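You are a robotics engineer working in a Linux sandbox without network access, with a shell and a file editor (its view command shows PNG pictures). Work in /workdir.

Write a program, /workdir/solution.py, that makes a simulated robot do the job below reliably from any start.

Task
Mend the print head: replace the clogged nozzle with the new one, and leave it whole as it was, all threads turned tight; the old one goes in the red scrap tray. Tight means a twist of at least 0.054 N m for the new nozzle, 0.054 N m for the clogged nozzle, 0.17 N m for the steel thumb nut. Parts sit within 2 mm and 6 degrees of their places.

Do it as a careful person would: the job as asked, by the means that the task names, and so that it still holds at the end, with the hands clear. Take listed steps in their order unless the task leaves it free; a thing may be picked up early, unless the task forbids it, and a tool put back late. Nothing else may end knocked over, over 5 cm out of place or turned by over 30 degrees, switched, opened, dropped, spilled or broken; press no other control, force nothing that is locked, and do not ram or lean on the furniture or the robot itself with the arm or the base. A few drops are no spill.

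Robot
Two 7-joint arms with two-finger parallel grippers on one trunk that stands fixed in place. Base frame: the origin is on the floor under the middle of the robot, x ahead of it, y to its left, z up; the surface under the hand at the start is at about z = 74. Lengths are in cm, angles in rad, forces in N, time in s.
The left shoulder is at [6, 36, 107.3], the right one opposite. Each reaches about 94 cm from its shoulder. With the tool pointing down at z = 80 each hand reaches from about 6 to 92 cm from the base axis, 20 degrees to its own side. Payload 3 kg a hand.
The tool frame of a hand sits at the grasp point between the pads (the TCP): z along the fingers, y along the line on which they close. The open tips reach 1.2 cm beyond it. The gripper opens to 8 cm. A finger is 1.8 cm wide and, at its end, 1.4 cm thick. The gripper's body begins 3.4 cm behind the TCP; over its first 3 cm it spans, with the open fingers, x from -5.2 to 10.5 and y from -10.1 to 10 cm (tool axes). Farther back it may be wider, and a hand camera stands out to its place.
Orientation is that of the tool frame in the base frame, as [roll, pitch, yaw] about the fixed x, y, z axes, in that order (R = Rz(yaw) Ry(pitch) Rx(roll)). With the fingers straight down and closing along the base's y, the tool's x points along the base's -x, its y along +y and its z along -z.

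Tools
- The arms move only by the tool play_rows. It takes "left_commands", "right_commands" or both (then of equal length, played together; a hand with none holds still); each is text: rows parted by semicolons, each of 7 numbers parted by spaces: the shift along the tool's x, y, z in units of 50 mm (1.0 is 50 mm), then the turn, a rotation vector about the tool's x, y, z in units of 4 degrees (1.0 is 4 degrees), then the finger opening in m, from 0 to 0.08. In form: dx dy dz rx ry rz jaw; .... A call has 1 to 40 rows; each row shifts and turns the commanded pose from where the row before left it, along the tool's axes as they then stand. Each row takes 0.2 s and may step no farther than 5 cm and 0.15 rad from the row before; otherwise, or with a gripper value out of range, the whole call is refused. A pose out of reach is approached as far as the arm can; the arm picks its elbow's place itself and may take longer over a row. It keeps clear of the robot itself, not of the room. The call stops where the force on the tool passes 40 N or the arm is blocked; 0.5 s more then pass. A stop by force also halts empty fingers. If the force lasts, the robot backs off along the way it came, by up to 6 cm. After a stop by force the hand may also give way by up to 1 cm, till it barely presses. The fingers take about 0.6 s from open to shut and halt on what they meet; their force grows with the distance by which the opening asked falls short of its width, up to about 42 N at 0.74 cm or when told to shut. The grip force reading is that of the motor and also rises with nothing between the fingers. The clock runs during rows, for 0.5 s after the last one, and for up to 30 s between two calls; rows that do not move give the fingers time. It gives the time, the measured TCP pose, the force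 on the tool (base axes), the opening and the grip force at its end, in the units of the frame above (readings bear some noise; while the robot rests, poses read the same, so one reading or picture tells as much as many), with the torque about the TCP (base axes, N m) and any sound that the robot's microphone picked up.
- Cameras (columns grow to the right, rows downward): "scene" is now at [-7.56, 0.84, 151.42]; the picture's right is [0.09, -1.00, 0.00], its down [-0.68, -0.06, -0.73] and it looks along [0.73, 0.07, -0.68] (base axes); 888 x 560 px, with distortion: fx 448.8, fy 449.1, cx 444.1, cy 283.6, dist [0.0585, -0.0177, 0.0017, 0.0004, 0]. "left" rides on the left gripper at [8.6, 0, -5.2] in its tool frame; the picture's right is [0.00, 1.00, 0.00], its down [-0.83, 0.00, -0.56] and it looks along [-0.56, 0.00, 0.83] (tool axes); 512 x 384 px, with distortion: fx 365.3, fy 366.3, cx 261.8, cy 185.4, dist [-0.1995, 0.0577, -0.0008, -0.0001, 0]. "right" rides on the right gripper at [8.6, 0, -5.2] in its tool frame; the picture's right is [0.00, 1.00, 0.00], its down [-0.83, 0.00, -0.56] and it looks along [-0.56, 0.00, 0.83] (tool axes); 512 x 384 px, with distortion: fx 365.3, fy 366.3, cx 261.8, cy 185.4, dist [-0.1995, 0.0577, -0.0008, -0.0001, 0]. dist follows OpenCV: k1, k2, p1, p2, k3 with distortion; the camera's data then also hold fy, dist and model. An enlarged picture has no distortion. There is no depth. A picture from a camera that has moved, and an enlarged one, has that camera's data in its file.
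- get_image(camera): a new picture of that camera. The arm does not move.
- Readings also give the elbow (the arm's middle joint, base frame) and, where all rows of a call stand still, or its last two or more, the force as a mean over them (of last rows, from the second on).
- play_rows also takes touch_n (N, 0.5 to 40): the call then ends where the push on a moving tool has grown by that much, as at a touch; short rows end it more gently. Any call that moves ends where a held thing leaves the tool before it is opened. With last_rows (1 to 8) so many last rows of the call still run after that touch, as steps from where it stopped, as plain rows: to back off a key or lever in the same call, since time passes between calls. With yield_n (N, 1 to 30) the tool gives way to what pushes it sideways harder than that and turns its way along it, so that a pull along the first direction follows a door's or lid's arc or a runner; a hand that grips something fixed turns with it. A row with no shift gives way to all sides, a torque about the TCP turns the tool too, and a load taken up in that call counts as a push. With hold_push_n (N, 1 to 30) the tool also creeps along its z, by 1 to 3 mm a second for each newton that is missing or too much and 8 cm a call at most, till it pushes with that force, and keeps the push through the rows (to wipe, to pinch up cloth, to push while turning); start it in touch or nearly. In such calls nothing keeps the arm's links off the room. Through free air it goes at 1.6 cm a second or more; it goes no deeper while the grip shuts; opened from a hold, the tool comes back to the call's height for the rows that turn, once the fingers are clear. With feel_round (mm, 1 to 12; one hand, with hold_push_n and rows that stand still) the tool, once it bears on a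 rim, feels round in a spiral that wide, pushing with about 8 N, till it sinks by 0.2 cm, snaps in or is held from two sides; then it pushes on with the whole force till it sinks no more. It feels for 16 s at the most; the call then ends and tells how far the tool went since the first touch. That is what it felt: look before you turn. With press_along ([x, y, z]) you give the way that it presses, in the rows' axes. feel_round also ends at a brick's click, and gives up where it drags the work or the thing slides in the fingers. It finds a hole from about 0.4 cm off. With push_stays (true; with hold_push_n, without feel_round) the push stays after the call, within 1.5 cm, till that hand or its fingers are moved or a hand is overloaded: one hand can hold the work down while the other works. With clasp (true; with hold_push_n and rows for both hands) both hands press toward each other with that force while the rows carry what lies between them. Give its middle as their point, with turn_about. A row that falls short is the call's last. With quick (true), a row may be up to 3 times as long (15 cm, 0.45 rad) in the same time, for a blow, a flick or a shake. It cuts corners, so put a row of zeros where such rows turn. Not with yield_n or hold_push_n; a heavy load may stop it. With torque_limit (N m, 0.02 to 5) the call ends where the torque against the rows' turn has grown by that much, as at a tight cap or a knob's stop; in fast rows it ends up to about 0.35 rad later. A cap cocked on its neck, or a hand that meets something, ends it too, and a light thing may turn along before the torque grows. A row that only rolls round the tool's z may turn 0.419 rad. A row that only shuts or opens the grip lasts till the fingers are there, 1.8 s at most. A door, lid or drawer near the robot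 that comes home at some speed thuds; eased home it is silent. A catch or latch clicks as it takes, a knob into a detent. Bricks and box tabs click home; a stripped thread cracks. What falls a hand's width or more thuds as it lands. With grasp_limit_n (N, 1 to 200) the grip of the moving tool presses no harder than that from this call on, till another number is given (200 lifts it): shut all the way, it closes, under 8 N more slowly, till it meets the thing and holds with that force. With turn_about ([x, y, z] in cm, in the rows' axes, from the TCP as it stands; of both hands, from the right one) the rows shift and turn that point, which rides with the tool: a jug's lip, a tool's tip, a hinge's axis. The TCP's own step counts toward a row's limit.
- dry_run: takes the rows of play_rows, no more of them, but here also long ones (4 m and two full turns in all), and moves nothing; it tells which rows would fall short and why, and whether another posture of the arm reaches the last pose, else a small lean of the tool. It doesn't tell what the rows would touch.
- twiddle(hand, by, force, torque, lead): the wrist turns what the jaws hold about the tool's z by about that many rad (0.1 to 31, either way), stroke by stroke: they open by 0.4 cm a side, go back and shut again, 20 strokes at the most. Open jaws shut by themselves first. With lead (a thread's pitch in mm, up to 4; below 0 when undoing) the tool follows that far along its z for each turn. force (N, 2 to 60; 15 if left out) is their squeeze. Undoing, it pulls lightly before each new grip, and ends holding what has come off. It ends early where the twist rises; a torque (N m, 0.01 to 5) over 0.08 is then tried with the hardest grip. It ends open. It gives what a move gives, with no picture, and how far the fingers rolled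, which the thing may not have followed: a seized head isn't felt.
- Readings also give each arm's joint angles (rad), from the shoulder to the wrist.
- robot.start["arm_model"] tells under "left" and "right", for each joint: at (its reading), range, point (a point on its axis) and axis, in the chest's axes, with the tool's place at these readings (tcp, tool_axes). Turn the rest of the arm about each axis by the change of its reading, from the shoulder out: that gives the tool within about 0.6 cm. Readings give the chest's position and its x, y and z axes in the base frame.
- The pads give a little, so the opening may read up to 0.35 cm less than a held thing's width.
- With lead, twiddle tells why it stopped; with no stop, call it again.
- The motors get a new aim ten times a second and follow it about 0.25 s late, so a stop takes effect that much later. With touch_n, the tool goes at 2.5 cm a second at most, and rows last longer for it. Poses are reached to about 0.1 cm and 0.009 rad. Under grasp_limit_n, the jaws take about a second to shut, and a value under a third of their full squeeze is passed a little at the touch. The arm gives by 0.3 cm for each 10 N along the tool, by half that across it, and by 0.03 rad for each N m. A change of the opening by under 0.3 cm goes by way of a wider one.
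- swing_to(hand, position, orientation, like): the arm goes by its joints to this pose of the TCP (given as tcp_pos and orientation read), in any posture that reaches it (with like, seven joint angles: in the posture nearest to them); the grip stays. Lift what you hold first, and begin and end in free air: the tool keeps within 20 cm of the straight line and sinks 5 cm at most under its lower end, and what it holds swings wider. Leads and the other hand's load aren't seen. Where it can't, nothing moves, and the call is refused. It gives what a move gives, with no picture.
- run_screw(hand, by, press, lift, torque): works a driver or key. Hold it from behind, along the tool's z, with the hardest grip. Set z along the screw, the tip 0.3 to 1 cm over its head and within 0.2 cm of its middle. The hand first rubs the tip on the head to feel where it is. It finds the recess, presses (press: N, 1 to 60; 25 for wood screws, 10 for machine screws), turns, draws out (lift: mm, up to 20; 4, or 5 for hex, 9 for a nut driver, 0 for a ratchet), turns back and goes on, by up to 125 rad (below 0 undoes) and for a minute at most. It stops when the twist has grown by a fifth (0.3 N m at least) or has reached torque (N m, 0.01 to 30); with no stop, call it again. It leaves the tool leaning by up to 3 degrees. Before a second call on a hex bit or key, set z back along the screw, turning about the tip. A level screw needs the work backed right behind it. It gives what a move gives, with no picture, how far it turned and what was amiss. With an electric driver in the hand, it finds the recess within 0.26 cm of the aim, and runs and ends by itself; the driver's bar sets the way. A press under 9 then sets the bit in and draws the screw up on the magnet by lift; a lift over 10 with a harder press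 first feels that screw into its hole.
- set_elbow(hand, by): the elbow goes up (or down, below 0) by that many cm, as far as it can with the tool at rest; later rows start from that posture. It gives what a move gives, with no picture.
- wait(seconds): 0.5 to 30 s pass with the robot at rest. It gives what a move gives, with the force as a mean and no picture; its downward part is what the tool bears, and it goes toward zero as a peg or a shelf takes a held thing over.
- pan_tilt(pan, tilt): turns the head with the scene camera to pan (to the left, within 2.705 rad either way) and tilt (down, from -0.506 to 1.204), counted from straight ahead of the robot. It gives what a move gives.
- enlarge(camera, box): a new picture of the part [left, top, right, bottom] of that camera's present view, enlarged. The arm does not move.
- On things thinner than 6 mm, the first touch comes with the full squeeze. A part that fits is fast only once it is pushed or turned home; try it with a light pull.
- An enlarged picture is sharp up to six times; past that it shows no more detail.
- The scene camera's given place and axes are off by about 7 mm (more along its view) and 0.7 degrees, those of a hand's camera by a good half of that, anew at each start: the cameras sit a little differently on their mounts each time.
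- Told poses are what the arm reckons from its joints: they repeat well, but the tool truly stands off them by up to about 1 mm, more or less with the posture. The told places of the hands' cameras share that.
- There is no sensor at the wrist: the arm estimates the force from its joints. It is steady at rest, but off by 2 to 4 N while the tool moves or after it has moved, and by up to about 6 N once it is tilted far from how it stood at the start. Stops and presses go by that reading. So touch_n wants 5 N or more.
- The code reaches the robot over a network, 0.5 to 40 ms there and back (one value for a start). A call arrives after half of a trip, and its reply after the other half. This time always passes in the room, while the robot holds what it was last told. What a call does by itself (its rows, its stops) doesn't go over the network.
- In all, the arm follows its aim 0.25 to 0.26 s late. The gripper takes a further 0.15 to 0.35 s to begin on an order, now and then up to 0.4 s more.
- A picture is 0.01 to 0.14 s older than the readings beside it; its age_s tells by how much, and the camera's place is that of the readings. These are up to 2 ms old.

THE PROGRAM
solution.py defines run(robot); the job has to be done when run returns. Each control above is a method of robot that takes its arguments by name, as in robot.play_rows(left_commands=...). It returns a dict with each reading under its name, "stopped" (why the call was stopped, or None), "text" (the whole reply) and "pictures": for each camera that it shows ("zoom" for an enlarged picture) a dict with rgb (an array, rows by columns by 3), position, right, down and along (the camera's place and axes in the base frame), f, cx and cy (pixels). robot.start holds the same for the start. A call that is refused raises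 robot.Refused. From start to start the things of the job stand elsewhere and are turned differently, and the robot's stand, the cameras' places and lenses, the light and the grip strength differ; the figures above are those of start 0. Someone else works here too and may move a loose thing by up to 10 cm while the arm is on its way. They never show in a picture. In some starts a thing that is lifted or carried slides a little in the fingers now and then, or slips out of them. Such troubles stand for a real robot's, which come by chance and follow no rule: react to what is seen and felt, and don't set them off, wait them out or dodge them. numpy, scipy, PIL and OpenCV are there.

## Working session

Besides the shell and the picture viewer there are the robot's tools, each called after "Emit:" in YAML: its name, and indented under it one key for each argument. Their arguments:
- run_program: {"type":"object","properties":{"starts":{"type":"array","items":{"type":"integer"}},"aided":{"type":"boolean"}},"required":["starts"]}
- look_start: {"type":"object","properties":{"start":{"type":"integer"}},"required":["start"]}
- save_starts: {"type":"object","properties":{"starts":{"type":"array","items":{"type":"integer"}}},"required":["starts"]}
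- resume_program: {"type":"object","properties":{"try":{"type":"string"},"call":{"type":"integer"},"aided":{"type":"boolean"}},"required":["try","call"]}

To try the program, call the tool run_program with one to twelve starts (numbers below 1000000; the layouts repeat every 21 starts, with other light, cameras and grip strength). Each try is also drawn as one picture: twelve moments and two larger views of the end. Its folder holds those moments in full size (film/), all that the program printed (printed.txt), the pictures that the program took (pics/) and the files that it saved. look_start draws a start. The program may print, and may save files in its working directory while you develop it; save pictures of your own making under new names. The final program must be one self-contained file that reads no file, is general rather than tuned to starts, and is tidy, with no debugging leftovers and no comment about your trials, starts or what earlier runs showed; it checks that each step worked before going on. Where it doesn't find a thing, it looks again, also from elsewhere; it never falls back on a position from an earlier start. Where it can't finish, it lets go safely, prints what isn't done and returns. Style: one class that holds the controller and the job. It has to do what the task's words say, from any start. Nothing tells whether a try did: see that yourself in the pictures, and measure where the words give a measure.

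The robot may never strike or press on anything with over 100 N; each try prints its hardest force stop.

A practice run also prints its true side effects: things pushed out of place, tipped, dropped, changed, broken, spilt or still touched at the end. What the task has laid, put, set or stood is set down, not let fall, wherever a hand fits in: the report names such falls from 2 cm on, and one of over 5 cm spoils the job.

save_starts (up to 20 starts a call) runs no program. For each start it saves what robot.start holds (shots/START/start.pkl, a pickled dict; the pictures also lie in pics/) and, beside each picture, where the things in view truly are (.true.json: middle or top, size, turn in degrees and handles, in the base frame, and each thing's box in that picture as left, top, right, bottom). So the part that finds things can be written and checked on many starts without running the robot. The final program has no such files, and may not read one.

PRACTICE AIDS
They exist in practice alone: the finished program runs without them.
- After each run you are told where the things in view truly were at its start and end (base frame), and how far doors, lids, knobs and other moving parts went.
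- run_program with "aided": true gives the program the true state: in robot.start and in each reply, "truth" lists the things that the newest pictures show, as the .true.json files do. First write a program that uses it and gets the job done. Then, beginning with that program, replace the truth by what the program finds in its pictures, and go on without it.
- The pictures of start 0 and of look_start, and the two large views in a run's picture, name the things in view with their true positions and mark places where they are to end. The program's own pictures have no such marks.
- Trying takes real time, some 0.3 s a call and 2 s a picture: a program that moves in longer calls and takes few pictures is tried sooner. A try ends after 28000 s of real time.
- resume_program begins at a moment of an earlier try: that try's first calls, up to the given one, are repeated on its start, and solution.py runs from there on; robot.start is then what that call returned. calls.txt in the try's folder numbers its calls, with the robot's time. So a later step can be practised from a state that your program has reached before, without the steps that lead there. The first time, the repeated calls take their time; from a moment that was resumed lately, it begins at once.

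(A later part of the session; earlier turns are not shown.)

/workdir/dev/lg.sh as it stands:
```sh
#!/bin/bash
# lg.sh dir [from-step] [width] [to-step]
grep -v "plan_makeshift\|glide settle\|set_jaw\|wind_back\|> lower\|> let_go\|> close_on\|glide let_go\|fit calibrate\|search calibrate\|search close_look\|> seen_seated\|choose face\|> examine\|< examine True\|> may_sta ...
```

Emit:
run_program:
  starts: [112,113,114,115,116,117,118,119,120,121,122,123]
  aided: true

```text
start 112: the program ran to its end; ended at 743 s after 370 calls; force stops 0; side effects: none; picture: runs/046_start112/film.png
truly, at the start (base frame, cm): cooling duct middle [76.4, 10.2, 81.2], turned -90.0 degrees; new nozzle middle [87.4, 20.5, 76.0], turned -51.0 degrees; silicone heater cover middle [76.0, 11.0, 80.7], turned -90.0 degrees; steel thumb nut middle [76.0, 6.0, 81.5], turned -90.0 degrees; red scrap tray top [77.0, 26.5, 74.4], turned -90.0 degrees; red scrap tray middle [77.0, 26.5, 75.2], turned -90.0 degrees; printed plant pot middle [65.0, -19.0, 76.4], turned -90.0 degrees
truly, at the end (base frame, cm): cooling duct middle [76.4, 10.3, 81.2], turned -90.0 degrees; new nozzle middle [76.0, 11.0, 80.4], turned -52.0 degrees; silicone heater cover middle [76.0, 11.0, 80.7], turned -94.0 degrees; steel thumb nut middle [76.0, 6.0, 81.5], turned 1.0 degrees; clogged nozzle middle [77.0, 26.8, 75.2], turned 151.0 degrees; red scrap tray top [77.0, 26.5, 74.4], turned -90.0 degrees; small shipping carton left bottom flap middle [64.5, -43.0, 74.8], turned to 0.0 degrees (shut 90.0, open 0.0)
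truly, parts that move: small shipping carton left bottom flap turns from 90 (shut) to 0 (open) degrees: 0 at the start, 0 to 0 on the way, 0 at the end; small shipping carton left wall turns from 90 (shut) to 0 (open) degrees: 2 at the start, 2 to 2 on the way, 2 at the end; small shipping carton left top flap turns from 90 (shut) to 0 (open) degrees: 0 at the start, 0 to 0 on the way, 0 at the end
{'drops': 2, 'injected': 1, 'finds': 2, 'parks': 3, 'setins': 4, 'presses': 1}
done #370 t743 real 984

start 113: the program ran to its end; ended at 685 s after 350 calls; force stops 0; side effects: none; picture: runs/046_start113/film.png
truly, at the start (base frame, cm): cooling duct middle [68.0, -9.4, 81.2], turned -45.0 degrees; new nozzle middle [67.5, 2.6, 76.0], turned 89.0 degrees; silicone heater cover middle [67.2, -9.2, 80.7], turned -45.0 degrees; steel thumb nut middle [70.7, -12.7, 81.5], turned -45.0 degrees; clogged nozzle middle [67.2, -9.2, 80.4], turned -45.0 degrees; red scrap tray top [56.9, 2.5, 74.4], turned -45.0 degrees; leaflet middle [84.9, 14.4, 87.3], turned -48.0 degrees; printed plant pot middle [80.6, -38.2, 76.4], turned -45.0 degrees; red scrap tray middle [56.9, 2.5, 75.2], turned -45.0 degrees
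truly, at the end (base frame, cm): cooling duct middle [68.0, -9.4, 81.2], turned -45.0 degrees; new nozzle middle [67.2, -9.2, 80.4], turned 86.0 degrees; silicone heater cover middle [67.2, -9.2, 80.7], turned -15.0 degrees; steel thumb nut middle [70.7, -12.7, 81.5], turned -8.0 degrees; clogged nozzle middle [56.4, 2.6, 75.1], turned 120.0 degrees; red scrap tray top [56.9, 2.4, 74.4], turned -45.0 degrees
truly, parts that move: small shipping carton left wall turns from 90 (shut) to 0 (open) degrees: 2 at the start, 2 to 2 on the way, 2 at the end; small shipping carton left bottom flap turns from 90 (shut) to 0 (open) degrees: 0 at the start, 0 to 0 on the way, 0 at the end; small shipping carton left top flap turns from 90 (shut) to 0 (open) degrees: 0 at the start, 0 to 0 on the way, 0 at the end
{'parks': 3, 'setins': 4, 'presses': 1}
done #350 t685 real 853

start 114: the program ran to its end; ended at 688 s after 331 calls; force stops 0; side effects: none; picture: runs/046_start114/film.png
truly, at the start (base frame, cm): cooling duct middle [76.4, 10.2, 81.2], turned -90.0 degrees; new nozzle middle [75.1, -0.4, 76.0], turned -50.0 degrees; silicone heater cover middle [76.0, 11.0, 80.7], turned -90.0 degrees; steel thumb nut middle [76.0, 6.0, 81.5], turned -90.0 degrees; clogged nozzle middle [76.0, 11.0, 80.4], turned -90.0 degrees; red scrap tray top [77.0, 26.5, 74.4], turned -90.0 degrees; printed plant pot middle [65.0, -19.0, 76.4], turned -90.0 degrees; printed impeller middle [65.0, -28.0, 75.3], turned -70.0 degrees
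truly, at the end (base frame, cm): cooling duct middle [76.4, 10.3, 81.2], turned -90.0 degrees; new nozzle middle [76.0, 11.0, 80.4], turned -50.0 degrees; silicone heater cover middle [76.0, 11.0, 80.7], turned -88.0 degrees; steel thumb nut middle [76.0, 6.0, 81.5], turned -42.0 degrees; clogged nozzle middle [77.8, 26.4, 75.2], turned 150.0 degrees; red scrap tray top [77.0, 26.5, 74.4], turned -90.0 degrees; small shipping carton left bottom flap middle [64.5, -43.0, 74.8], turned to 0.0 degrees (shut 90.0, open 0.0)
truly, parts that move: small shipping carton left bottom flap turns from 90 (shut) to 0 (open) degrees: 0 at the start, 0 to 0 on the way, 0 at the end; small shipping carton left wall turns from 90 (shut) to 0 (open) degrees: 2 at the start, 2 to 2 on the way, 2 at the end; small shipping carton left top flap turns from 90 (shut) to 0 (open) degrees: 0 at the start, 0 to 0 on the way, 0 at the end
{'drops': 1, 'injected': 1, 'finds': 1, 'parks': 3, 'setins': 4, 'presses': 1}
done #331 t688 real 932

start 115: the program ran to its end; ended at 873 s after 499 calls; force stops 0; side effects: none; picture: runs/046_start115/film.png
truly, at the start (base frame, cm): cooling duct middle [76.4, 5.2, 81.2], turned -90.0 degrees; silicone heater cover middle [76.0, 6.0, 80.7], turned -90.0 degrees; steel thumb nut middle [76.0, 1.0, 81.5], turned -90.0 degrees; clogged nozzle middle [76.0, 6.0, 80.4], turned -90.0 degrees; red scrap tray top [77.0, 21.5, 74.4], turned -90.0 degrees; printed plant pot middle [65.0, -24.0, 76.4], turned -90.0 degrees; red scrap tray middle [77.0, 21.5, 75.2], turned -90.0 degrees; printed impeller middle [65.0, -33.0, 75.3], turned -70.0 degrees; shipping label middle [84.2, -29.3, 81.5], turned -45.0 degrees
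truly, at the end (base frame, cm): cooling duct middle [62.0, 9.2, 75.0], turned 80.0 degrees; silicone heater cover middle [76.0, 6.0, 80.7], turned -94.0 degrees; steel thumb nut middle [68.1, -5.1, 74.9], turned 1.0 degrees; clogged nozzle middle [77.2, 21.9, 75.2], turned 150.0 degrees; red scrap tray top [77.0, 21.5, 74.4], turned -90.0 degrees; small shipping carton left bottom flap middle [64.5, -48.0, 74.8], turned to 0.0 degrees (shut 90.0, open 0.0)
truly, parts that move: small shipping carton left bottom flap turns from 90 (shut) to 0 (open) degrees: 0 at the start, 0 to 0 on the way, 0 at the end; small shipping carton left wall turns from 90 (shut) to 0 (open) degrees: 2 at the start, 2 to 2 on the way, 2 at the end; small shipping carton left top flap turns from 90 (shut) to 0 (open) degrees: 0 at the start, 0 to 0 on the way, 0 at the end
FAILED put on the cooling duct #496 RuntimeError('the cooling duct does not go into its seat')
{'drops': 1, 'injected': 1, 'finds': 2, 'parks': 14, 'setins': 14}

start 116: the program ran to its end; ended at 912 s after 421 calls; force stops 0; side effects: none; picture: runs/046_start116/film.png
truly, at the start (base frame, cm): cooling duct middle [76.4, 5.2, 81.2], turned -90.0 degrees; new nozzle middle [75.8, -14.4, 76.0], turned -143.0 degrees; silicone heater cover middle [76.0, 6.0, 80.7], turned -90.0 degrees; steel thumb nut middle [76.0, 1.0, 81.5], turned -90.0 degrees; clogged nozzle middle [76.0, 6.0, 80.4], turned -90.0 degrees; red scrap tray top [77.0, 21.5, 74.4], turned -90.0 degrees; printed plant pot middle [65.0, -24.0, 76.4], turned -90.0 degrees; printed impeller middle [65.0, -33.0, 75.3], turned -70.0 degrees; shipping label middle [84.2, -29.3, 81.5], turned -45.0 degrees; label feeder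 middle [86.1, -27.4, 77.7], turned -45.0 degrees; small shipping carton left bottom flap middle [64.5, -48.0, 74.8], turned to 0.0 degrees (shut 90.0, open 0.0); red scrap tray middle [77.0, 21.5, 75.2], turned -90.0 degrees; small shipping carton left wall middle [73.0, -48.0, 74.8], turned to 2.0 degrees (shut 90.0, open 0.0); small shipping carton front bottom flap middle [64.1, -51.5, 74.2], turned to 0.0 degrees (shut 90.0, open 0.0); small shipping carton middle [73.0, -51.5, 74.2], turned -90.0 degrees
truly, at the end (base frame, cm): cooling duct middle [76.4, 5.3, 81.2], turned -90.0 degrees; new nozzle middle [76.0, 6.0, 80.4], turned -143.0 degrees; silicone heater cover middle [76.0, 6.0, 80.7], turned -89.0 degrees; steel thumb nut middle [76.0, 1.0, 81.5], turned 72.0 degrees; clogged nozzle middle [79.9, 25.1, 75.6], turned -77.0 degrees; red scrap tray top [77.4, 21.7, 74.4], turned -90.0 degrees; small shipping carton left bottom flap middle [64.5, -48.0, 74.8], turned to 0.0 degrees (shut 90.0, open 0.0)
truly, parts that move: small shipping carton left bottom flap turns from 90 (shut) to 0 (open) degrees: 0 at the start, 0 to 0 on the way, 0 at the end; small shipping carton left wall turns from 90 (shut) to 0 (open) degrees: 2 at the start, 2 to 2 on the way, 2 at the end; small shipping carton front bottom flap turns from 90 (shut) to 0 (open) degrees: 0 at the start, 0 to 0 on the way, 0 at the end; small shipping carton left top flap turns from 90 (shut) to 0 (open) degrees: 0 at the start, 0 to 0 on the way, 0 at the end
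{'drops': 2, 'injected': 2, 'finds': 2, 'parks': 3, 'setins': 5, 'presses': 1}
done #421 t912 real 1117

start 117: the program ran to its end; ended at 855 s after 428 calls; force stops 0; side effects: none; picture: runs/046_start117/film.png
truly, at the start (base frame, cm): cooling duct middle [68.0, -9.4, 81.2], turned -45.0 degrees; new nozzle middle [85.3, -11.5, 76.0], turned 30.0 degrees; silicone heater cover middle [67.2, -9.2, 80.7], turned -45.0 degrees; steel thumb nut middle [70.7, -12.7, 81.5], turned -45.0 degrees; clogged nozzle middle [67.2, -9.2, 80.4], turned -45.0 degrees; red scrap tray top [75.8, -3.2, 74.4], turned 131.0 degrees; leaflet middle [85.4, 14.4, 87.3], turned -39.0 degrees; red scrap tray middle [75.8, -3.2, 75.2], turned 131.0 degrees; printed plant pot middle [80.6, -38.2, 76.4], turned -45.0 degrees
truly, at the end (base frame, cm): cooling duct middle [68.0, -9.4, 81.2], turned -45.0 degrees; new nozzle middle [67.2, -9.2, 80.4], turned 34.0 degrees; silicone heater cover middle [67.2, -9.2, 80.7], turned 5.0 degrees; steel thumb nut middle [70.7, -12.7, 81.5], turned 107.0 degrees; clogged nozzle middle [75.1, -2.7, 75.2], turned -89.0 degrees; red scrap tray top [76.0, -3.1, 74.4], turned 130.0 degrees
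truly, parts that move: small shipping carton left top flap turns from 90 (shut) to 0 (open) degrees: 0 at the start, 0 to 0 on the way, 0 at the end; small shipping carton left wall turns from 90 (shut) to 0 (open) degrees: 2 at the start, 2 to 2 on the way, 2 at the end; small shipping carton left bottom flap turns from 90 (shut) to 0 (open) degrees: 0 at the start, 0 to 0 on the way, 0 at the end; small shipping carton front top flap turns from 90 (shut) to 0 (open) degrees: 0 at the start, 0 to 0 on the way, 0 at the end
{'drops': 2, 'injected': 1, 'finds': 3, 'parks': 4, 'setins': 5, 'presses': 1}
done #428 t855 real 1009

start 118: the program ran to its end; ended at 556 s after 261 calls; force stops 0; side effects: head sock on the floor; picture: runs/046_start118/film.png
truly, at the start (base frame, cm): cooling duct middle [76.4, 0.2, 81.2], turned -90.0 degrees; new nozzle middle [65.1, -19.9, 76.0], turned -38.0 degrees; silicone heater cover middle [76.0, 1.0, 80.7], turned -90.0 degrees; steel thumb nut middle [76.0, -4.0, 81.5], turned -90.0 degrees; clogged nozzle middle [76.0, 1.0, 80.4], turned -90.0 degrees; red scrap tray top [77.0, 16.5, 74.4], turned -90.0 degrees; printed plant pot middle [65.0, -29.0, 76.4], turned -90.0 degrees; printed impeller middle [65.0, -38.0, 75.3], turned -70.0 degrees; red scrap tray middle [77.0, 16.5, 75.2], turned -90.0 degrees; shipping label middle [84.2, -34.3, 81.5], turned -45.0 degrees; small shipping carton left bottom flap middle [64.5, -53.0, 74.8], turned to 0.0 degrees (shut 90.0, open 0.0); label feeder middle [86.1, -32.4, 77.7], turned -45.0 degrees; small shipping carton front bottom flap middle [64.1, -56.5, 74.2], turned to 0.0 degrees (shut 90.0, open 0.0); small shipping carton left wall middle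 [73.0, -53.0, 74.8], turned to 2.0 degrees (shut 90.0, open 0.0)
truly, at the end (base frame, cm): cooling duct middle [61.9, 1.3, 75.0], turned -90.0 degrees; new nozzle middle [76.0, 1.0, 80.4], turned -42.0 degrees; silicone heater cover middle [10.8, 25.7, 1.3], turned 88.0 degrees; steel thumb nut middle [68.0, -10.1, 74.9], turned 2.0 degrees; clogged nozzle middle [76.5, 15.8, 75.2], turned -50.0 degrees; red scrap tray top [77.0, 16.5, 74.4], turned -90.0 degrees; printed impeller middle [65.0, -38.0, 75.3], turned -70.0 degrees; printed plant pot middle [65.0, -29.0, 76.4], turned -90.0 degrees
truly, parts that move: small shipping carton left bottom flap turns from 90 (shut) to 0 (open) degrees: 0 at the start, 0 to 0 on the way, 0 at the end; small shipping carton front bottom flap turns from 90 (shut) to 0 (open) degrees: 0 at the start, 0 to 0 on the way, 0 at the end; small shipping carton left wall turns from 90 (shut) to 0 (open) degrees: 2 at the start, 2 to 2 on the way, 2 at the end; small shipping carton left top flap turns from 90 (shut) to 0 (open) degrees: 0 at the start, 0 to 0 on the way, 0 at the end; small shipping carton front top flap turns from 90 (shut) to 0 (open) degrees: 0 at the start, 0 to 0 on the way, 0 at the end
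FAILED put on the heater cover #257 RuntimeError('the heater cover was not found')
{'drops': 1, 'injected': 1, 'finds': 1, 'parks': 3, 'setins': 2}

start 119: the program ran to its end; ended at 899 s after 468 calls; force stops 0; side effects: none; picture: runs/046_start119/film.png
truly, at the start (base frame, cm): cooling duct middle [76.4, 5.2, 81.2], turned -90.0 degrees; new nozzle middle [92.4, -13.4, 76.0], turned -5.0 degrees; silicone heater cover middle [76.0, 6.0, 80.7], turned -90.0 degrees; steel thumb nut middle [76.0, 1.0, 81.5], turned -90.0 degrees; clogged nozzle middle [76.0, 6.0, 80.4], turned -90.0 degrees; red scrap tray top [77.0, 21.5, 74.4], turned -90.0 degrees; printed plant pot middle [65.0, -24.0, 76.4], turned -90.0 degrees; printed impeller middle [65.0, -33.0, 75.3], turned -70.0 degrees; shipping label middle [84.2, -29.3, 81.5], turned -45.0 degrees; red scrap tray middle [77.0, 21.5, 75.2], turned -90.0 degrees; label feeder middle [86.1, -27.4, 77.7], turned -45.0 degrees; small shipping carton left bottom flap middle [64.5, -48.0, 74.8], turned to 0.0 degrees (shut 90.0, open 0.0); small shipping carton left wall middle [73.0, -48.0, 74.8], turned to 2.0 degrees (shut 90.0, open 0.0); small shipping carton front bottom flap middle [64.1, -51.5, 74.2], turned to 0.0 degrees (shut 90.0, open 0.0); small shipping carton middle [73.0, -51.5, 74.2], turned -90.0 degrees; small shipping carton left top flap middle [81.5, -48.0, 74.8], turned to 0.0 degrees (shut 90.0, open 0.0)
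truly, at the end (base frame, cm): cooling duct middle [64.0, 16.7, 75.0], turned 50.0 degrees; new nozzle middle [76.0, 6.0, 80.4], turned -3.0 degrees; silicone heater cover middle [76.0, 6.0, 80.7], turned -93.0 degrees; steel thumb nut middle [68.1, -4.9, 74.9], turned -8.0 degrees; clogged nozzle middle [77.6, 21.9, 75.1], turned 150.0 degrees; red scrap tray top [77.0, 21.5, 74.4], turned -90.0 degrees
truly, parts that move: small shipping carton left bottom flap turns from 90 (shut) to 0 (open) degrees: 0 at the start, 0 to 0 on the way, 0 at the end; small shipping carton left wall turns from 90 (shut) to 0 (open) degrees: 2 at the start, 2 to 2 on the way, 2 at the end; small shipping carton front bottom flap turns from 90 (shut) to 0 (open) degrees: 0 at the start, 0 to 0 on the way, 0 at the end; small shipping carton left top flap turns from 90 (shut) to 0 (open) degrees: 0 at the start, 0 to 0 on the way, 0 at the end; small shipping carton front top flap turns from 90 (shut) to 0 (open) degrees: 0 at the start, 0 to 0 on the way, 0 at the end
FAILED put on the cooling duct #465 RuntimeError('the cooling duct does not go into its seat')
{'drops': 1, 'injected': 1, 'finds': 3, 'parks': 14, 'setins': 13}

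start 120: the program ran to its end; ended at 669 s after 338 calls; force stops 0; side effects: none; picture: runs/046_start120/film.png
truly, at the start (base frame, cm): cooling duct middle [68.0, -9.4, 81.2], turned -45.0 degrees; new nozzle middle [71.5, 1.5, 76.0], turned 68.0 degrees; silicone heater cover middle [67.2, -9.2, 80.7], turned -45.0 degrees; steel thumb nut middle [70.7, -12.7, 81.5], turned -45.0 degrees; clogged nozzle middle [67.2, -9.2, 80.4], turned -45.0 degrees; red scrap tray top [56.9, 2.5, 74.4], turned -45.0 degrees; red scrap tray middle [56.9, 2.5, 75.2], turned -45.0 degrees; leaflet middle [86.0, 12.2, 87.3], turned -40.0 degrees
truly, at the end (base frame, cm): cooling duct middle [68.1, -9.4, 81.2], turned -45.0 degrees; new nozzle middle [67.2, -9.2, 80.4], turned 66.0 degrees; silicone heater cover middle [67.2, -9.2, 80.7], turned -4.0 degrees; steel thumb nut middle [70.7, -12.7, 81.5], turned -8.0 degrees; clogged nozzle middle [56.6, 2.4, 75.2], turned 121.0 degrees; red scrap tray top [56.9, 2.5, 74.4], turned -45.0 degrees
truly, parts that move: small shipping carton left wall turns from 90 (shut) to 0 (open) degrees: 2 at the start, 2 to 2 on the way, 2 at the end; small shipping carton left bottom flap turns from 90 (shut) to 0 (open) degrees: 0 at the start, 0 to 0 on the way, 0 at the end; small shipping carton left top flap turns from 90 (shut) to 0 (open) degrees: 0 at the start, 0 to 0 on the way, 0 at the end
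{'parks': 3, 'setins': 4, 'presses': 3}
done #338 t669 real 795

start 121: the program ran to its end; ended at 1374 s after 683 calls; force stops 2, the hardest at 40 N; side effects: none; picture: runs/046_start121/film.png
truly, at the start (base frame, cm): cooling duct middle [68.0, -9.4, 81.2], turned -45.0 degrees; new nozzle middle [78.2, -3.0, 76.0], turned -101.0 degrees; silicone heater cover middle [67.2, -9.2, 80.7], turned -45.0 degrees; steel thumb nut middle [70.7, -12.7, 81.5], turned -45.0 degrees; clogged nozzle middle [67.2, -9.2, 80.4], turned -45.0 degrees; red scrap tray top [56.9, 2.5, 74.4], turned -45.0 degrees; leaflet middle [86.9, 10.2, 87.3], turned -38.0 degrees; red scrap tray middle [56.9, 2.5, 75.2], turned -45.0 degrees
truly, at the end (base frame, cm): cooling duct middle [68.0, -9.5, 81.2], turned -45.0 degrees; new nozzle middle [67.2, -9.2, 80.4], turned -94.0 degrees; silicone heater cover middle [67.2, -9.2, 80.7], turned -52.0 degrees; steel thumb nut middle [70.7, -12.7, 81.5], turned 113.0 degrees; clogged nozzle middle [56.7, 2.3, 75.2], turned 120.0 degrees; red scrap tray top [56.9, 2.5, 74.4], turned -45.0 degrees
truly, parts that move: small shipping carton left wall turns from 90 (shut) to 0 (open) degrees: 2 at the start, 2 to 2 on the way, 2 at the end; small shipping carton left bottom flap turns from 90 (shut) to 0 (open) degrees: 0 at the start, 0 to 0 on the way, 0 at the end; small shipping carton left top flap turns from 90 (shut) to 0 (open) degrees: 0 at the start, 0 to 0 on the way, 0 at the end
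{'drops': 11, 'injected': 2, 'finds': 15, 'parks': 11, 'setins': 10, 'presses': 3}
done #683 t1374 real 1463

start 122: the program ran to its end; ended at 674 s after 337 calls; force stops 0; side effects: none; picture: runs/046_start122/film.png
truly, at the start (base frame, cm): cooling duct middle [76.4, 10.2, 81.2], turned -90.0 degrees; new nozzle middle [85.9, 28.2, 76.0], turned 59.0 degrees; silicone heater cover middle [76.0, 11.0, 80.7], turned -90.0 degrees; steel thumb nut middle [76.0, 6.0, 81.5], turned -90.0 degrees; clogged nozzle middle [76.0, 11.0, 80.4], turned -90.0 degrees; red scrap tray top [77.0, 26.5, 74.4], turned -90.0 degrees; printed plant pot middle [65.0, -19.0, 76.4], turned -90.0 degrees; printed impeller middle [65.0, -28.0, 75.3], turned -70.0 degrees; shipping label middle [84.2, -24.3, 81.5], turned -45.0 degrees; label feeder middle [86.1, -22.4, 77.7], turned -45.0 degrees
truly, at the end (base frame, cm): cooling duct middle [76.4, 10.3, 81.2], turned -90.0 degrees; new nozzle middle [76.0, 11.0, 80.4], turned 64.0 degrees; silicone heater cover middle [76.0, 11.0, 80.7], turned -76.0 degrees; steel thumb nut middle [76.0, 6.0, 81.5], turned -18.0 degrees; clogged nozzle middle [78.1, 26.4, 75.1], turned 149.0 degrees; red scrap tray top [77.0, 26.5, 74.4], turned -90.0 degrees; small shipping carton left bottom flap middle [64.5, -43.0, 74.8], turned to 0.0 degrees (shut 90.0, open 0.0)
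truly, parts that move: small shipping carton left bottom flap turns from 90 (shut) to 0 (open) degrees: 0 at the start, 0 to 0 on the way, 0 at the end; small shipping carton left wall turns from 90 (shut) to 0 (open) degrees: 2 at the start, 2 to 2 on the way, 2 at the end; small shipping carton left top flap turns from 90 (shut) to 0 (open) degrees: 0 at the start, 0 to 0 on the way, 0 at the end
{'parks': 3, 'setins': 4, 'presses': 1}
done #337 t674 real 873

start 123: the program ran to its end; ended at 695 s after 349 calls; force stops 0; side effects: none; picture: runs/046_start123/film.png
truly, at the start (base frame, cm): cooling duct middle [76.4, 10.2, 81.2], turned -90.0 degrees; new nozzle middle [68.7, 19.8, 76.0], turned -70.0 degrees; silicone heater cover middle [76.0, 11.0, 80.7], turned -90.0 degrees; steel thumb nut middle [76.0, 6.0, 81.5], turned -90.0 degrees; clogged nozzle middle [76.0, 11.0, 80.4], turned -90.0 degrees; red scrap tray top [77.0, 26.5, 74.4], turned -90.0 degrees; printed plant pot middle [65.0, -19.0, 76.4], turned -90.0 degrees; shipping label middle [84.2, -24.3, 81.5], turned -45.0 degrees; printed impeller middle [65.0, -28.0, 75.3], turned -70.0 degrees; label feeder middle [86.1, -22.4, 77.7], turned -45.0 degrees; small shipping carton left bottom flap middle [64.5, -43.0, 74.8], turned to 0.0 degrees (shut 90.0, open 0.0); small shipping carton left wall middle [73.0, -43.0, 74.8], turned to 2.0 degrees (shut 90.0, open 0.0); small shipping carton front bottom flap middle [64.1, -46.5, 74.2], turned to 0.0 degrees (shut 90.0, open 0.0); red scrap tray middle [77.0, 26.5, 75.2], turned -90.0 degrees; small shipping carton middle [73.0, -46.5, 74.2], turned -90.0 degrees; small shipping carton left top flap middle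 [81.5, -43.0, 74.8], turned to 0.0 degrees (shut 90.0, open 0.0)
truly, at the end (base frame, cm): cooling duct middle [76.5, 10.2, 81.2], turned -90.0 degrees; new nozzle middle [76.0, 11.0, 80.4], turned -65.0 degrees; silicone heater cover middle [76.0, 11.0, 80.7], turned -124.0 degrees; steel thumb nut middle [76.0, 6.0, 81.5], turned -44.0 degrees; clogged nozzle middle [77.2, 26.8, 75.1], turned -28.0 degrees; red scrap tray top [77.0, 26.5, 74.4], turned -90.0 degrees; small shipping carton left bottom flap middle [64.5, -43.0, 74.8], turned to 0.0 degrees (shut 90.0, open 0.0)
truly, parts that move: small shipping carton left bottom flap turns from 90 (shut) to 0 (open) degrees: 0 at the start, 0 to 0 on the way, 0 at the end; small shipping carton left wall turns from 90 (shut) to 0 (open) degrees: 2 at the start, 2 to 2 on the way, 2 at the end; small shipping carton front bottom flap turns from 90 (shut) to 0 (open) degrees: 0 at the start, 0 to 0 on the way, 0 at the end; small shipping carton left top flap turns from 90 (shut) to 0 (open) degrees: 0 at the start, 0 to 0 on the way, 0 at the end
{'drops': 1, 'injected': 1, 'finds': 1, 'parks': 3, 'setins': 4, 'presses': 1}
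done #349 t695 real 898
```

```bash
cd /workdir; dev/lg.sh 046_start115 8 150 | head -40; echo ......; dev/lg.sh 046_start119 8 150 | head -36; grep -h -A3 "INJECT" runs/046_start11[589]/log.txt | cut -c1-150; grep -m3 "stance new\|scan new" runs/046_start115/log.txt | cut -c1-200
```

```text
== 8 put on the DUCT #276 t524 real 733
 choose plan_grasp 292 left [61.8 8.4 76.0] yaw -90 pitch 0 roll 0 cost 0.0 room [2.2 0.8 3. ] spare 17.4
 choose plan_grasp 90 left [61.8 8.4 76.0] yaw -90 pitch 0 roll 0 cost 0.0 room [2.2 0.8 3. ] spare 17.4
 fit look DUCT v280 0.9 [61.7 7.7 75.0] yaw -90 tilt 0.0 TRUE ([61.9, 7.8, 75.0], -90.0, 0)
 search verify DUCT 0.71
 choose plan_grasp 90 left [61.7 8.5 76.0] yaw -90 pitch 0 roll 0 cost 0.0 room [2.3 0.8 3. ] spare 17.6
 fit look DUCT v283 0.9 [61.7 7.7 75.0] yaw -90 tilt 0.0 TRUE ([61.9, 7.8, 75.0], -90.0, 0)
 search verify DUCT 0.72
 choose set_in 1 left [76.3 5.9 82.2] yaw -90 pitch 0 roll 0 cost 0.0 room [1.5 6.9 3. ] spare 4.1
 INJECT DUCT [74.4 6.3 86.4]
 DROPPED #292 {'DUCT': array([76.3 , 5.97, 84.3])}
 < set_in False
 > find #292 t549 DUCT
 stance DUCT [295, 297] 0.0 [71.6 7.3 81.1] yaw -78 tilt 90.0 TRUE ([59.8, 6.5, 75.0], -93.0, 180)
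 < examine False
 scan DUCT v303 2 ['0.5 [59.8 6.4 75.0] yaw 90 tilt 180.0 TRUE ([59.8, 6.5, 75.0], -93.0, 180)
 scan DUCT v304 2 ['0.5 [59.5 6.6 75.0] yaw 90 tilt 180.0 TRUE ([59.8, 6.5, 75.0], -93.0, 180)
 stance DUCT [306, 308] 0.6 [59.6 6.4 75.0] yaw 87 tilt 180.0 TRUE ([59.8, 6.5, 75.0], -93.0, 180)
 choose plan_grasp 92 left [59.7 7.5 75.7] yaw -93 pitch -30 roll 0 cost 9.5 room [3. 0.1 3. ] spare 21.4
 choose plan_grasp 39 left [59.7 7.3 75.7] yaw -93 pitch -30 roll 0 cost 9.3 room [3. 0.1 3. ] spare 21.3
 fit look DUCT v311 0.6 [59.6 6.3 75.0] yaw 87 tilt 180.0 TRUE ([59.8, 6.5, 75.0], -93.0, 180)
 search verify DUCT 0.62
 choose plan_grasp 39 left [59.7 7.1 75.7] yaw -93 pitch -30 roll 0 cost 9.3 room [3. 0.1 3. ] spare 21.2
 fit look DUCT v314 0.7 [59.6 6.3 75.0] yaw 87 tilt 180.0 TRUE ([59.8, 6.5, 75.0], -93.0, 180)
 search verify DUCT 0.53
 choose set_in 1 None
 < set_in False
 > park #319 t632
 choose best 8748 left [61.6 7.5 79.6] yaw -100 pitch 80 roll 0 cost 14.5 room [2.3 1.2 3. ] spare 4.4
 < lower -0.18
 < park False
 > find #323 t642 DUCT
 scan DUCT v326 1 ['0.7 [61.5 7.3 75.0] yaw 80 tilt 0.0'] TRUE ([61.6, 7.2, 75.0], 79.0, 0)
 scan DUCT v327 2 ['0.7 [61.5 7.3 75.0] yaw 80 tilt 0.0 TRUE ([61.6, 7.2, 75.0], 79.0, 0)
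 stance DUCT [329, 331] 0.9 [61.4 7.3 75.0] yaw 79 tilt 0.0 TRUE ([61.6, 7.2, 75.0], 79.0, 0)
 choose plan_grasp 292 left [61.3 6.5 76.0] yaw -101 pitch 0 roll 0 cost 0.0 room [2.6 0.7 3. ] spare 17.0
 choose plan_grasp 90 left [61.3 6.5 76.0] yaw -101 pitch 0 roll 0 cost 0.0 room [2.6 0.7 3. ] spare 17.0
 fit look DUCT v334 0.9 [61.4 7.2 75.0] yaw 79 tilt 0.0 TRUE ([61.6, 7.2, 75.0], 79.0, 0)
 search verify DUCT 0.75
 choose plan_grasp 90 left [61.3 6.5 76.0] yaw -101 pitch 0 roll 0 cost 0.0 room [2.7 0.7 3. ] spare 17.0
......
== 8 put on the DUCT #270 t603 real 830
 choose plan_grasp 92 left [67.3 9.6 75.7] yaw 48 pitch -30 roll 0 cost 9.8 room [0.5 0.2 3. ] spare 14.7
 choose plan_grasp 39 left [67.3 9.6 75.7] yaw 48 pitch -30 roll 0 cost 9.8 room [0.5 0.2 3. ] spare 14.7
 fit look DUCT v273 0.1 [67.3 9.3 75.0] yaw 46 tilt 180.0 TRUE ([60.8, 12.6, 75.0], -133.0, 180)
 < pick_up False
 > find #273 t610 DUCT
 scan DUCT v277 1 ['0.5 [61. 12.8 75.0] yaw 50 tilt 180.0'] TRUE ([60.8, 12.6, 75.0], -133.0, 180)
 scan DUCT v278 2 ['0.6 [60.7 12.6 75.0] yaw 50 tilt 180.0 TRUE ([60.8, 12.6, 75.0], -133.0, 180)
 stance DUCT [280, 282] 0.7 [60.7 12.6 75.0] yaw 47 tilt 180.0 TRUE ([60.8, 12.6, 75.0], -133.0, 180)
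 choose plan_grasp 92 left [61.5 13.4 75.7] yaw -133 pitch -30 roll 0 cost 9.2 room [1.5 0.2 3. ] spare 14.9
 choose plan_grasp 39 left [61.3 13.2 75.7] yaw -133 pitch -30 roll 0 cost 9.0 room [1.7 0.2 3. ] spare 15.1
 fit look DUCT v286 0.8 [60.7 12.6 75.0] yaw 47 tilt 180.0 TRUE ([60.8, 12.6, 75.0], -133.0, 180)
 search verify DUCT 0.56
 choose plan_grasp 39 left [61.2 13.2 75.7] yaw -133 pitch -30 roll 0 cost 9.0 room [1.7 0.2 3. ] spare 15.1
 fit look DUCT v289 0.8 [60.6 12.5 75.0] yaw 47 tilt 180.0 TRUE ([60.8, 12.6, 75.0], -133.0, 180)
 search verify DUCT 0.47
 choose set_in 1 None
 < set_in False
 > park #295 t657
 choose best 6156 left [62.8 15.3 79.6] yaw -130 pitch 80 roll 0 cost 14.8 room [3. 1.2 3. ] spare 19.0
 < lower -0.10
 < park False
 > find #299 t666 DUCT
 scan DUCT v302 1 ['0.7 [63.0 15.7 75.0] yaw 50 tilt 0.0'] TRUE ([62.9, 15.7, 75.0], 51.0, 0)
 scan DUCT v303 3 ['0.7 [63.0 15.7 75.0] yaw 50 tilt 0.0 TRUE ([62.9, 15.7, 75.0], 51.0, 0)
 stance DUCT [305, 307] 0.9 [62.9 15.8 75.0] yaw 51 tilt 0.0 TRUE ([62.9, 15.7, 75.0], 51.0, 0)
 choose plan_grasp 292 left [62.4 15.2 76.0] yaw -129 pitch 0 roll 0 cost 0.1 room [2.3 0.7 3. ] spare 19.5
 choose plan_grasp 90 left [62.4 15.2 76.0] yaw -129 pitch 0 roll 0 cost 0.1 room [2.3 0.7 3. ] spare 19.5
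 fit look DUCT v310 0.9 [62.9 15.8 75.0] yaw 51 tilt 0.0 TRUE ([62.9, 15.7, 75.0], 51.0, 0)
 search verify DUCT 0.74
 choose plan_grasp 90 left [62.4 15.2 76.0] yaw -129 pitch 0 roll 0 cost 0.1 room [2.3 0.7 3. ] spare 19.5
 fit look DUCT v313 0.9 [62.9 15.8 75.0] yaw 51 tilt 0.0 TRUE ([62.9, 15.7, 75.0], 51.0, 0)
 search verify DUCT 0.77
 choose set_in 1 None
 < set_in False
 > park #319 t713
  INJECT cooling duct [74.48  6.31 86.43]
  DROPPED #292 {'cooling duct': array([76.3 ,  5.97, 84.33])}
  < set_in False
  > find #292 t549 cooling duct
--
  INJECT heater cover [75.94  0.98 86.46]
   #224 t492 travel set_in [75.91, 1.03, 85.0] F [0.1, -0.7, 0.5] w 0.0 T -0.23  {'heard': 'thud, thud, thud'}
  DROPPED #225 {'heater cover': array([75.9 ,  1.02, 84.36])}
  < set_in False
--
  INJECT cooling duct [72.54  9.07 85.92]
  DROPPED #120 {'cooling duct': array([70.29, 10.77, 83.22])}
  < park False
  > find #121 t315 cooling duct
      scan new nozzle v4 13 ['0.21 [ 90.27 -14.09  76.01] yaw -90 tilt 0.0', '0.19 [ 90.48 -14.06  76.01] yaw -90 tilt 0.0', '0.18 [ 93.01 -13.92  76.01] yaw -90 tilt 0.0'] TRUE ([80.7, 3.0, 76.6], -9
      scan new nozzle v6 7 ['0.22 [84.12  4.45 76.01] yaw -90 tilt 0.0', '0.18 [75.64  4.1  82.61] yaw -90 tilt 0.0', '0.17 [ 89.98 -14.17  76.01] yaw -90 tilt 0.0'] TRUE ([80.7, 3.0, 76.6], -95.0, 0)
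      scan new nozzle v7 7 ['0.24 [84.11  4.45 76.01] yaw -90 tilt 0.0', '0.18 [75.63  4.1  82.61] yaw -90 tilt 0.0', '0.17 [ 90.68 -13.95  76.01] yaw -90 tilt 0.0'] TRUE ([80.7, 3.0, 76.6], -95.0, 0)
```

```bash
cd /workdir; dev/lg.sh 046_start121 1 140 | grep -v "search verify\|scan \|choose plan_grasp \(90\|39\)" | head -150
```

```text
== 1 take off the NUT #32 t92 real 360
 > unscrew #32 t92 NUT
 < lower 1.42
 > put_aside #83 t210 NUT
 > park #83 t210
 choose best 14400 right [72.4 -21.5 75.9] yaw 150 pitch -0 roll 0 cost 4.8 room [1.7 0.7 3. ] spare 11.7
 #84 t213 travel lower_load [70.74, -12.85, 85.5] F [-0.4, -0.6, -0.4] w 0.0 T 0.0 SLIP 
 DROPPED #85 {'NUT': array([70.85, -12.84, 85.0])}
 < park False
 > find #86 t216 NUT
 stance NUT [89, 91] 0.7 [70.8 -12.7 82. ] yaw -90 tilt 0.0 TRUE ([70.7, -12.7, 82.0], 25.0, 0)
 < may_stay False
 choose plan_grasp 8856 right [70.8 -12.7 82.9] yaw 100 pitch 0 roll 0 cost 0.0 room [1.0 7.7 3. ] spare 11.7
 fit look NUT v94 0.9 [70.8 -12.8 82. ] yaw -90 tilt 0.0 TRUE ([70.7, -12.7, 82.0], 25.0, 0)
 fit look NUT v97 0.8 [70.7 -12.7 82. ] yaw -90 tilt 0.0 TRUE ([70.7, -12.7, 82.0], 25.0, 0)
 #104 t245 glide pick_up [70.77, -12.6, 85.3] F [-0.8, -0.6, -0.2] w 0.6 T 0.0 SLIP 
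 DROPPED #105 {'NUT': array([70.77, -12.59, 84.7])}
 < pick_up False
 > find #105 t247 NUT
 stance NUT [108, 110] 0.6 [70.8 -12.8 82.1] yaw -90 tilt 0.0 TRUE ([70.7, -12.7, 82.0], 20.0, 0)
 < may_stay False
 choose plan_grasp 8856 right [70.8 -12.8 83.1 ] yaw 100 pitch 0 roll 0 cost 0.0 room [1.1 7.8 3. ] spare 11.8
 fit look NUT v113 0.9 [70.8 -12.8 82.1] yaw -90 tilt 0.0 TRUE ([70.7, -12.7, 82.0], 20.0, 0)
 fit look NUT v116 0.7 [70.8 -12.8 82.1] yaw -90 tilt 0.0 TRUE ([70.7, -12.7, 82.0], 20.0, 0)
 #124 t275 glide pick_up [70.96, -12.89, 85.2] F [-0.2, -0.8, 1.1] w 1.1 T 0.1 SLIP 
 DROPPED #125 {'NUT': array([70.97, -12.89, 84.6])}
 < pick_up False
 > find #125 t277 NUT
 stance NUT [128, 130] 0.7 [70.8 -12.7 82.0] yaw -90 tilt 0.0 TRUE ([70.7, -12.7, 82.0], 20.0, 0)
 < may_stay False
 choose plan_grasp 8856 right [70.8 -12.7 83.0] yaw 100 pitch 0 roll 0 cost 0.0 room [1.1 7.7 3. ] spare 11.7
 fit look NUT v133 0.9 [70.8 -12.8 82.0] yaw -90 tilt 0.0 TRUE ([70.7, -12.7, 82.0], 20.0, 0)
 fit look NUT v136 0.8 [70.7 -12.6 82.0] yaw -90 tilt 0.0 TRUE ([70.7, -12.7, 82.0], 20.0, 0)
 #142 t301 glide pick_up [70.76, -12.72, 85.2] F [0.3, -1.3, 0.5] w 1.1 T 0.0 SLIP 
 DROPPED #143 {'NUT': array([70.75, -12.63, 84.7])}
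 < pick_up False
 > find #143 t303 NUT
 stance NUT [146, 148] 0.7 [70.8 -12.8 82.0] yaw -90 tilt 0.0 TRUE ([70.7, -12.7, 82.0], 20.0, 0)
 < may_stay False
 choose plan_grasp 8856 right [70.8 -12.8 83.0] yaw 100 pitch 0 roll 0 cost 0.0 room [1.1 7.7 3. ] spare 11.7
 fit look NUT v151 0.9 [70.8 -12.8 82.0] yaw -90 tilt 0.0 TRUE ([70.7, -12.7, 82.0], 20.0, 0)
 fit look NUT v154 0.8 [70.7 -12.6 82.0] yaw -90 tilt 0.0 TRUE ([70.7, -12.7, 82.0], 20.0, 0)
 #162 t327 glide pick_up [70.74, -12.67, 83.5] F [-4.0, -0.1, -0.5] w 2.2 T -0.0 stopped in row 4 (right hand): the force on the tool passed
 > park #162 t327
 choose best 14400 right [72.5 -21.5 75.9 ] yaw 100 pitch 0 roll 0 cost 4.8 room [2.6 0.6 2. ] spare 11.6
 #163 t329 travel lower_load [70.74, -12.71, 83.7] F [2.5, 0.7, -1.1] w 2.2 T -0.1 stopped in row 2 (right hand): the force on the tool pass
 #164 t330 glide lower_load [70.65, -12.75, 85.1] F [0.0, -0.2, -0.3] w 0.8 T 0.0 SLIP 
 DROPPED #165 {'NUT': array([70.64, -12.72, 84.7])}
 < park False
 > find #165 t332 NUT
 stance NUT [168, 170] 0.8 [70.8 -12.8 82.1] yaw -90 tilt 0.0 TRUE ([70.7, -12.7, 82.0], 20.0, 0)
 < may_stay False
 choose plan_grasp 8856 right [70.8 -12.8 83.0] yaw 100 pitch 0 roll 0 cost 0.0 room [1.1 7.8 3. ] spare 11.8
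 fit look NUT v173 0.9 [70.8 -12.8 82.1] yaw -90 tilt 0.0 TRUE ([70.7, -12.7, 82.0], 20.0, 0)
 fit look NUT v176 0.7 [70.8 -12.8 82.1] yaw -90 tilt 0.0 TRUE ([70.7, -12.7, 82.0], 20.0, 0)
 #183 t357 glide pick_up [70.97, -12.91, 85.0] F [-0.1, 0.4, 0.3] w 1.0 T 0.2 SLIP 
 DROPPED #184 {'NUT': array([70.98, -12.89, 84.6])}
 < pick_up False
 > find #184 t359 NUT
 stance NUT [187, 189] 0.7 [70.8 -12.8 82.2] yaw -90 tilt 0.0 TRUE ([70.7, -12.7, 82.0], 20.0, 0)
 < may_stay False
 choose plan_grasp 8856 right [70.8 -12.8 83.1] yaw 100 pitch 0 roll 0 cost 0.0 room [1.1 7.9 3. ] spare 11.8
 fit look NUT v192 0.9 [70.8 -12.9 82.2] yaw -90 tilt 0.0 TRUE ([70.7, -12.7, 82.0], 20.0, 0)
 fit look NUT v195 0.7 [70.8 -12.8 82.2] yaw -90 tilt 0.0 TRUE ([70.7, -12.7, 82.0], 20.0, 0)
 #199 t382 glide pick_up [71.01, -12.73, 85.3] F [-0.1, -0.1, -0.2] w 1.1 T 0.1 SLIP 
 DROPPED #200 {'NUT': array([71.02, -12.73, 84.8])}
 < pick_up False
 > find #200 t384 NUT
 stance NUT [203, 205] 0.8 [70.8 -12.8 81.9] yaw -90 tilt 0.0 TRUE ([70.7, -12.7, 82.0], 20.0, 0)
 < may_stay False
 choose plan_grasp 8856 right [70.8 -12.8 82.9] yaw 100 pitch 0 roll 0 cost 0.0 room [1.1 7.7 3. ] spare 11.8
 fit look NUT v208 0.9 [70.8 -12.7 81.9] yaw -90 tilt 0.0 TRUE ([70.7, -12.7, 82.0], 20.0, 0)
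 fit look NUT v211 0.7 [70.7 -12.7 81.9] yaw -90 tilt 0.0 TRUE ([70.7, -12.7, 82.0], 20.0, 0)
 > park #219 t411
 choose best 14400 right [72.5 -21.6 75.9] yaw 100 pitch 0 roll 0 cost 4.7 room [2.7 0.6 2.0] spare 11.7
 < lower 0.28
 < park True
== 2 take off the DUCT #224 t420 real 655
 > pull_off #224 t420 DUCT
 choose pull_off 2 right [67.6 -8.8 82.2] yaw 135 pitch 0 roll 0 cost 2.1 room [1.5 7. 3. ] spare 13.2
 #232 t431 glide pull_off [67.56, -8.91, 84.6] F [0.1, -0.4, -0.1] w 3.1 T 0.0 SLIP 
 DROPPED #233 {'DUCT': array([67.58, -8.92, 84. ])}
 > put_aside #233 t433 DUCT
 > find #233 t433 DUCT
 stance DUCT [236, 238] 0.8 [68.1 -9.5 81.1] yaw -45 tilt 0.0 TRUE ([68.0, -9.4, 81.2], -45.0, 0)
 < may_stay False
 choose plan_grasp 292 right [67.5 -8.9 82.1] yaw 135 pitch 0 roll 0 cost 2.1 room [1.5 6.8 3. ] spare 13.3
 fit look DUCT v241 0.9 [68.1 -9.4 81.1] yaw -45 tilt 0.0 TRUE ([68.0, -9.4, 81.2], -45.0, 0)
 fit look DUCT v244 0.9 [68.0 -9.4 81.1] yaw -45 tilt 0.0 TRUE ([68.0, -9.4, 81.2], -45.0, 0)
 > park #250 t474
 choose best 9792 right [52.4 -12.0 76.0] yaw 130 pitch 0 roll 0 cost 7.4 room [1.1 0.7 3. ] spare 27.2
 < park True
== 3 take off the COVER #254 t484 real 721
 > pull_off #254 t484 COVER
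 choose pull_off 36 right [67.2 -9.2 81.5] yaw 110 pitch 0 roll 0 cost 2.1 room [0.8 6.3 3. ] spare 13.7
 #260 t496 glide pull_off [67.22, -9.26, 85.8] F [-0.6, -0.1, 0.4] w 2.5 T -0.0 {'heard': 'pop'}
 > put_aside #260 t496 COVER
 > park #260 t496
 choose best 14400 right [72.6 1.7 76.0] yaw 60 pitch -0 roll 0 cost 4.9 room [0.8 0.7 1.5] spare 3.4
 < park True
== 4 take off the OLD #264 t505 real 739
 > unscrew #264 t505 OLD
 > put_aside #291 t568 OLD
 > scrap #291 t568
 choose scrap 144 right [56.1 2.0 77.3] yaw 210 pitch 35 roll 0 cost 1.7 room [1.3 1.7 3. ] spare 24.5
 fit look scrap tray v293 0.4 [56.7 2.3 75.3] yaw -50 tilt 0.0 TRUE ([56.9, 2.5, 75.2], -45.0, 0)
 < scrap True
== 5 clear the bench round the head #298 t578 real 790
== 6 put on the NEW #298 t578 real 790
 choose plan_grasp 9504 right [78.3 -3.1 77.5] yaw 70 pitch 0 roll 0 cost 0.2 room [2.5 2.2 1.6] spare 0.7
 fit look NEW v301 0.8 [78.3 -2.9 76.0] yaw -90 tilt 0.0 TRUE ([78.2, -3.0, 76.0], -101.0, 0)
 fit look NEW v304 0.8 [78.3 -2.9 76.0] yaw -90 tilt 0.0 TRUE ([78.2, -3.0, 76.0], -101.0, 0)
 choose set_in 36 right [67.3 -9.2 82.8] yaw 80 pitch -0 roll 0 cost 0.0 room [0.9 7.5 3. ] spare 13.7
 fit check_load NEW v313 0.8 [67.3 -9.2 82.9] yaw -80 tilt 1.6 TRUE ([67.2, -9.3, 83.0], -92.0, 2)
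 fit seen_seated NEW v320 0.8 [67.3 -9.2 80.7] yaw -45 tilt 0.6 TRUE ([67.2, -9.2, 80.8], -95.0, 0)
 < set_in True
 > tighten #320 t606 NEW
 fit seen_seated NEW v355 0.8 [67.2 -9.2 80.4] yaw -45 tilt 0.2 TRUE ([67.2, -9.2, 80.4], -94.0, 0)
 < tighten True
== 7 put on the COVER #355 t682 real 858
 choose plan_grasp 9432 right [72.6 1.6 76.0] yaw 60 pitch 0 roll 0 cost 0.0 room [0.8 0.8 1.5] spare 3.4
 fit look COVER v358 0.9 [72.7 1.7 75.2] yaw -95 tilt 0.0 TRUE ([72.6, 1.8, 75.1], -95.0, 0)
 fit look COVER v362 0.9 [72.7 1.7 75.2] yaw -95 tilt 0.0 TRUE ([72.6, 1.8, 75.1], -95.0, 0)
 choose set_in 36 right [67.2 -9.2 81.5] yaw 110 pitch 0 roll -0 cost 0.1 room [0.8 6.3 3. ] spare 13.6
 fit check_load COVER v370 0.8 [67.3 -9.1 84.1] yaw -51 tilt 0.8 TRUE ([67.3, -9.2, 84.2], -52.0, 0)
 < lower 0.80
 #376 t715 press f [67.21, -9.26, 81.4] F [-0.3, -0.7, 1.2] w 2.5 T 0.1 stopped in row 2 (right hand): it sank and bears again, or is held f
 fit seen_seated COVER v379 0.8 [67.2 -9.2 80.5] yaw -45 tilt 0.3 TRUE ([67.2, -9.2, 80.7], -52.0, 0)
 < set_in True
== 8 put on the DUCT #379 t717 real 886
 choose plan_grasp 292 right [52.4 -12.0 76.0] yaw 130 pitch 0 roll 0 cost 0.0 room [1.1 0.8 3. ] spare 27.2
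 fit look DUCT v382 0.9 [53.0 -12.6 75.0] yaw -50 tilt 0.0 TRUE ([52.9, -12.5, 75.0], -49.0, 0)
 fit look DUCT v385 0.8 [53.0 -12.5 75.0] yaw -49 tilt 0.0 TRUE ([52.9, -12.5, 75.0], -49.0, 0)
 choose set_in 1 right [67.6 -8.8 82.2] yaw 135 pitch -0 roll 0 cost 0.0 room [1.5 7. 3. ] spare 13.2
 fit check_load DUCT v391 0.8 [68.1 -9.3 83.7] yaw -45 tilt 0.3 TRUE ([68.1, -9.4, 83.8], -45.0, 0)
 < lower 0.73
 #397 t748 press f [67.54, -9.06, 82.2] F [-0.6, 0.1, 0.3] w 5.0 T 0.2 stopped in row 2 (right hand): it sank and bears again, or is held fr
 fit seen_seated DUCT v400 0.8 [68.1 -9.5 81.1] yaw -45 tilt 0.7 TRUE ([68.0, -9.5, 81.2], -45.0, 0)
 < set_in True
== 9 put on the NUT #400 t750 real 916
 choose plan_grasp 8856 right [72.6 -21.5 75.9] yaw 60 pitch 0 roll 0 cost 0.0 room [2.6 0.7 3. ] spare 11.6
 fit look NUT v403 0.8 [72.7 -21.5 75.0] yaw -90 tilt 0.0 TRUE ([72.6, -21.6, 74.9], 25.0, 0)
 fit look NUT v406 0.7 [72.7 -21.5 75.0] yaw -90 tilt 0.0 TRUE ([72.6, -21.6, 74.9], 25.0, 0)
 #413 t767 glide pick_up [72.76, -21.5, 79.4] F [0.7, -1.1, -0.3] w 0.0 T -0.0 SLIP 
 DROPPED #414 {'NUT': array([72.76, -21.51, 79. ])}
 < pick_up False
 > find #414 t769 NUT
 stance NUT [424, 426] 0.7 [71.1 -20.2 75.2] yaw -222 tilt 90.0 TRUE ([71.0, -20.3, 75.2], 44.0, 90)
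 choose plan_grasp 276 right [70.8 -20. 75.7] yaw -42 pitch 0 roll 0 cost 5.3 room [0.9 0.5 3. ] spare 12.9
 fit look NUT v429 0.7 [71.1 -20.4 75.2] yaw -225 tilt 90.0 TRUE ([71.0, -20.3, 75.2], 44.0, 90)
```

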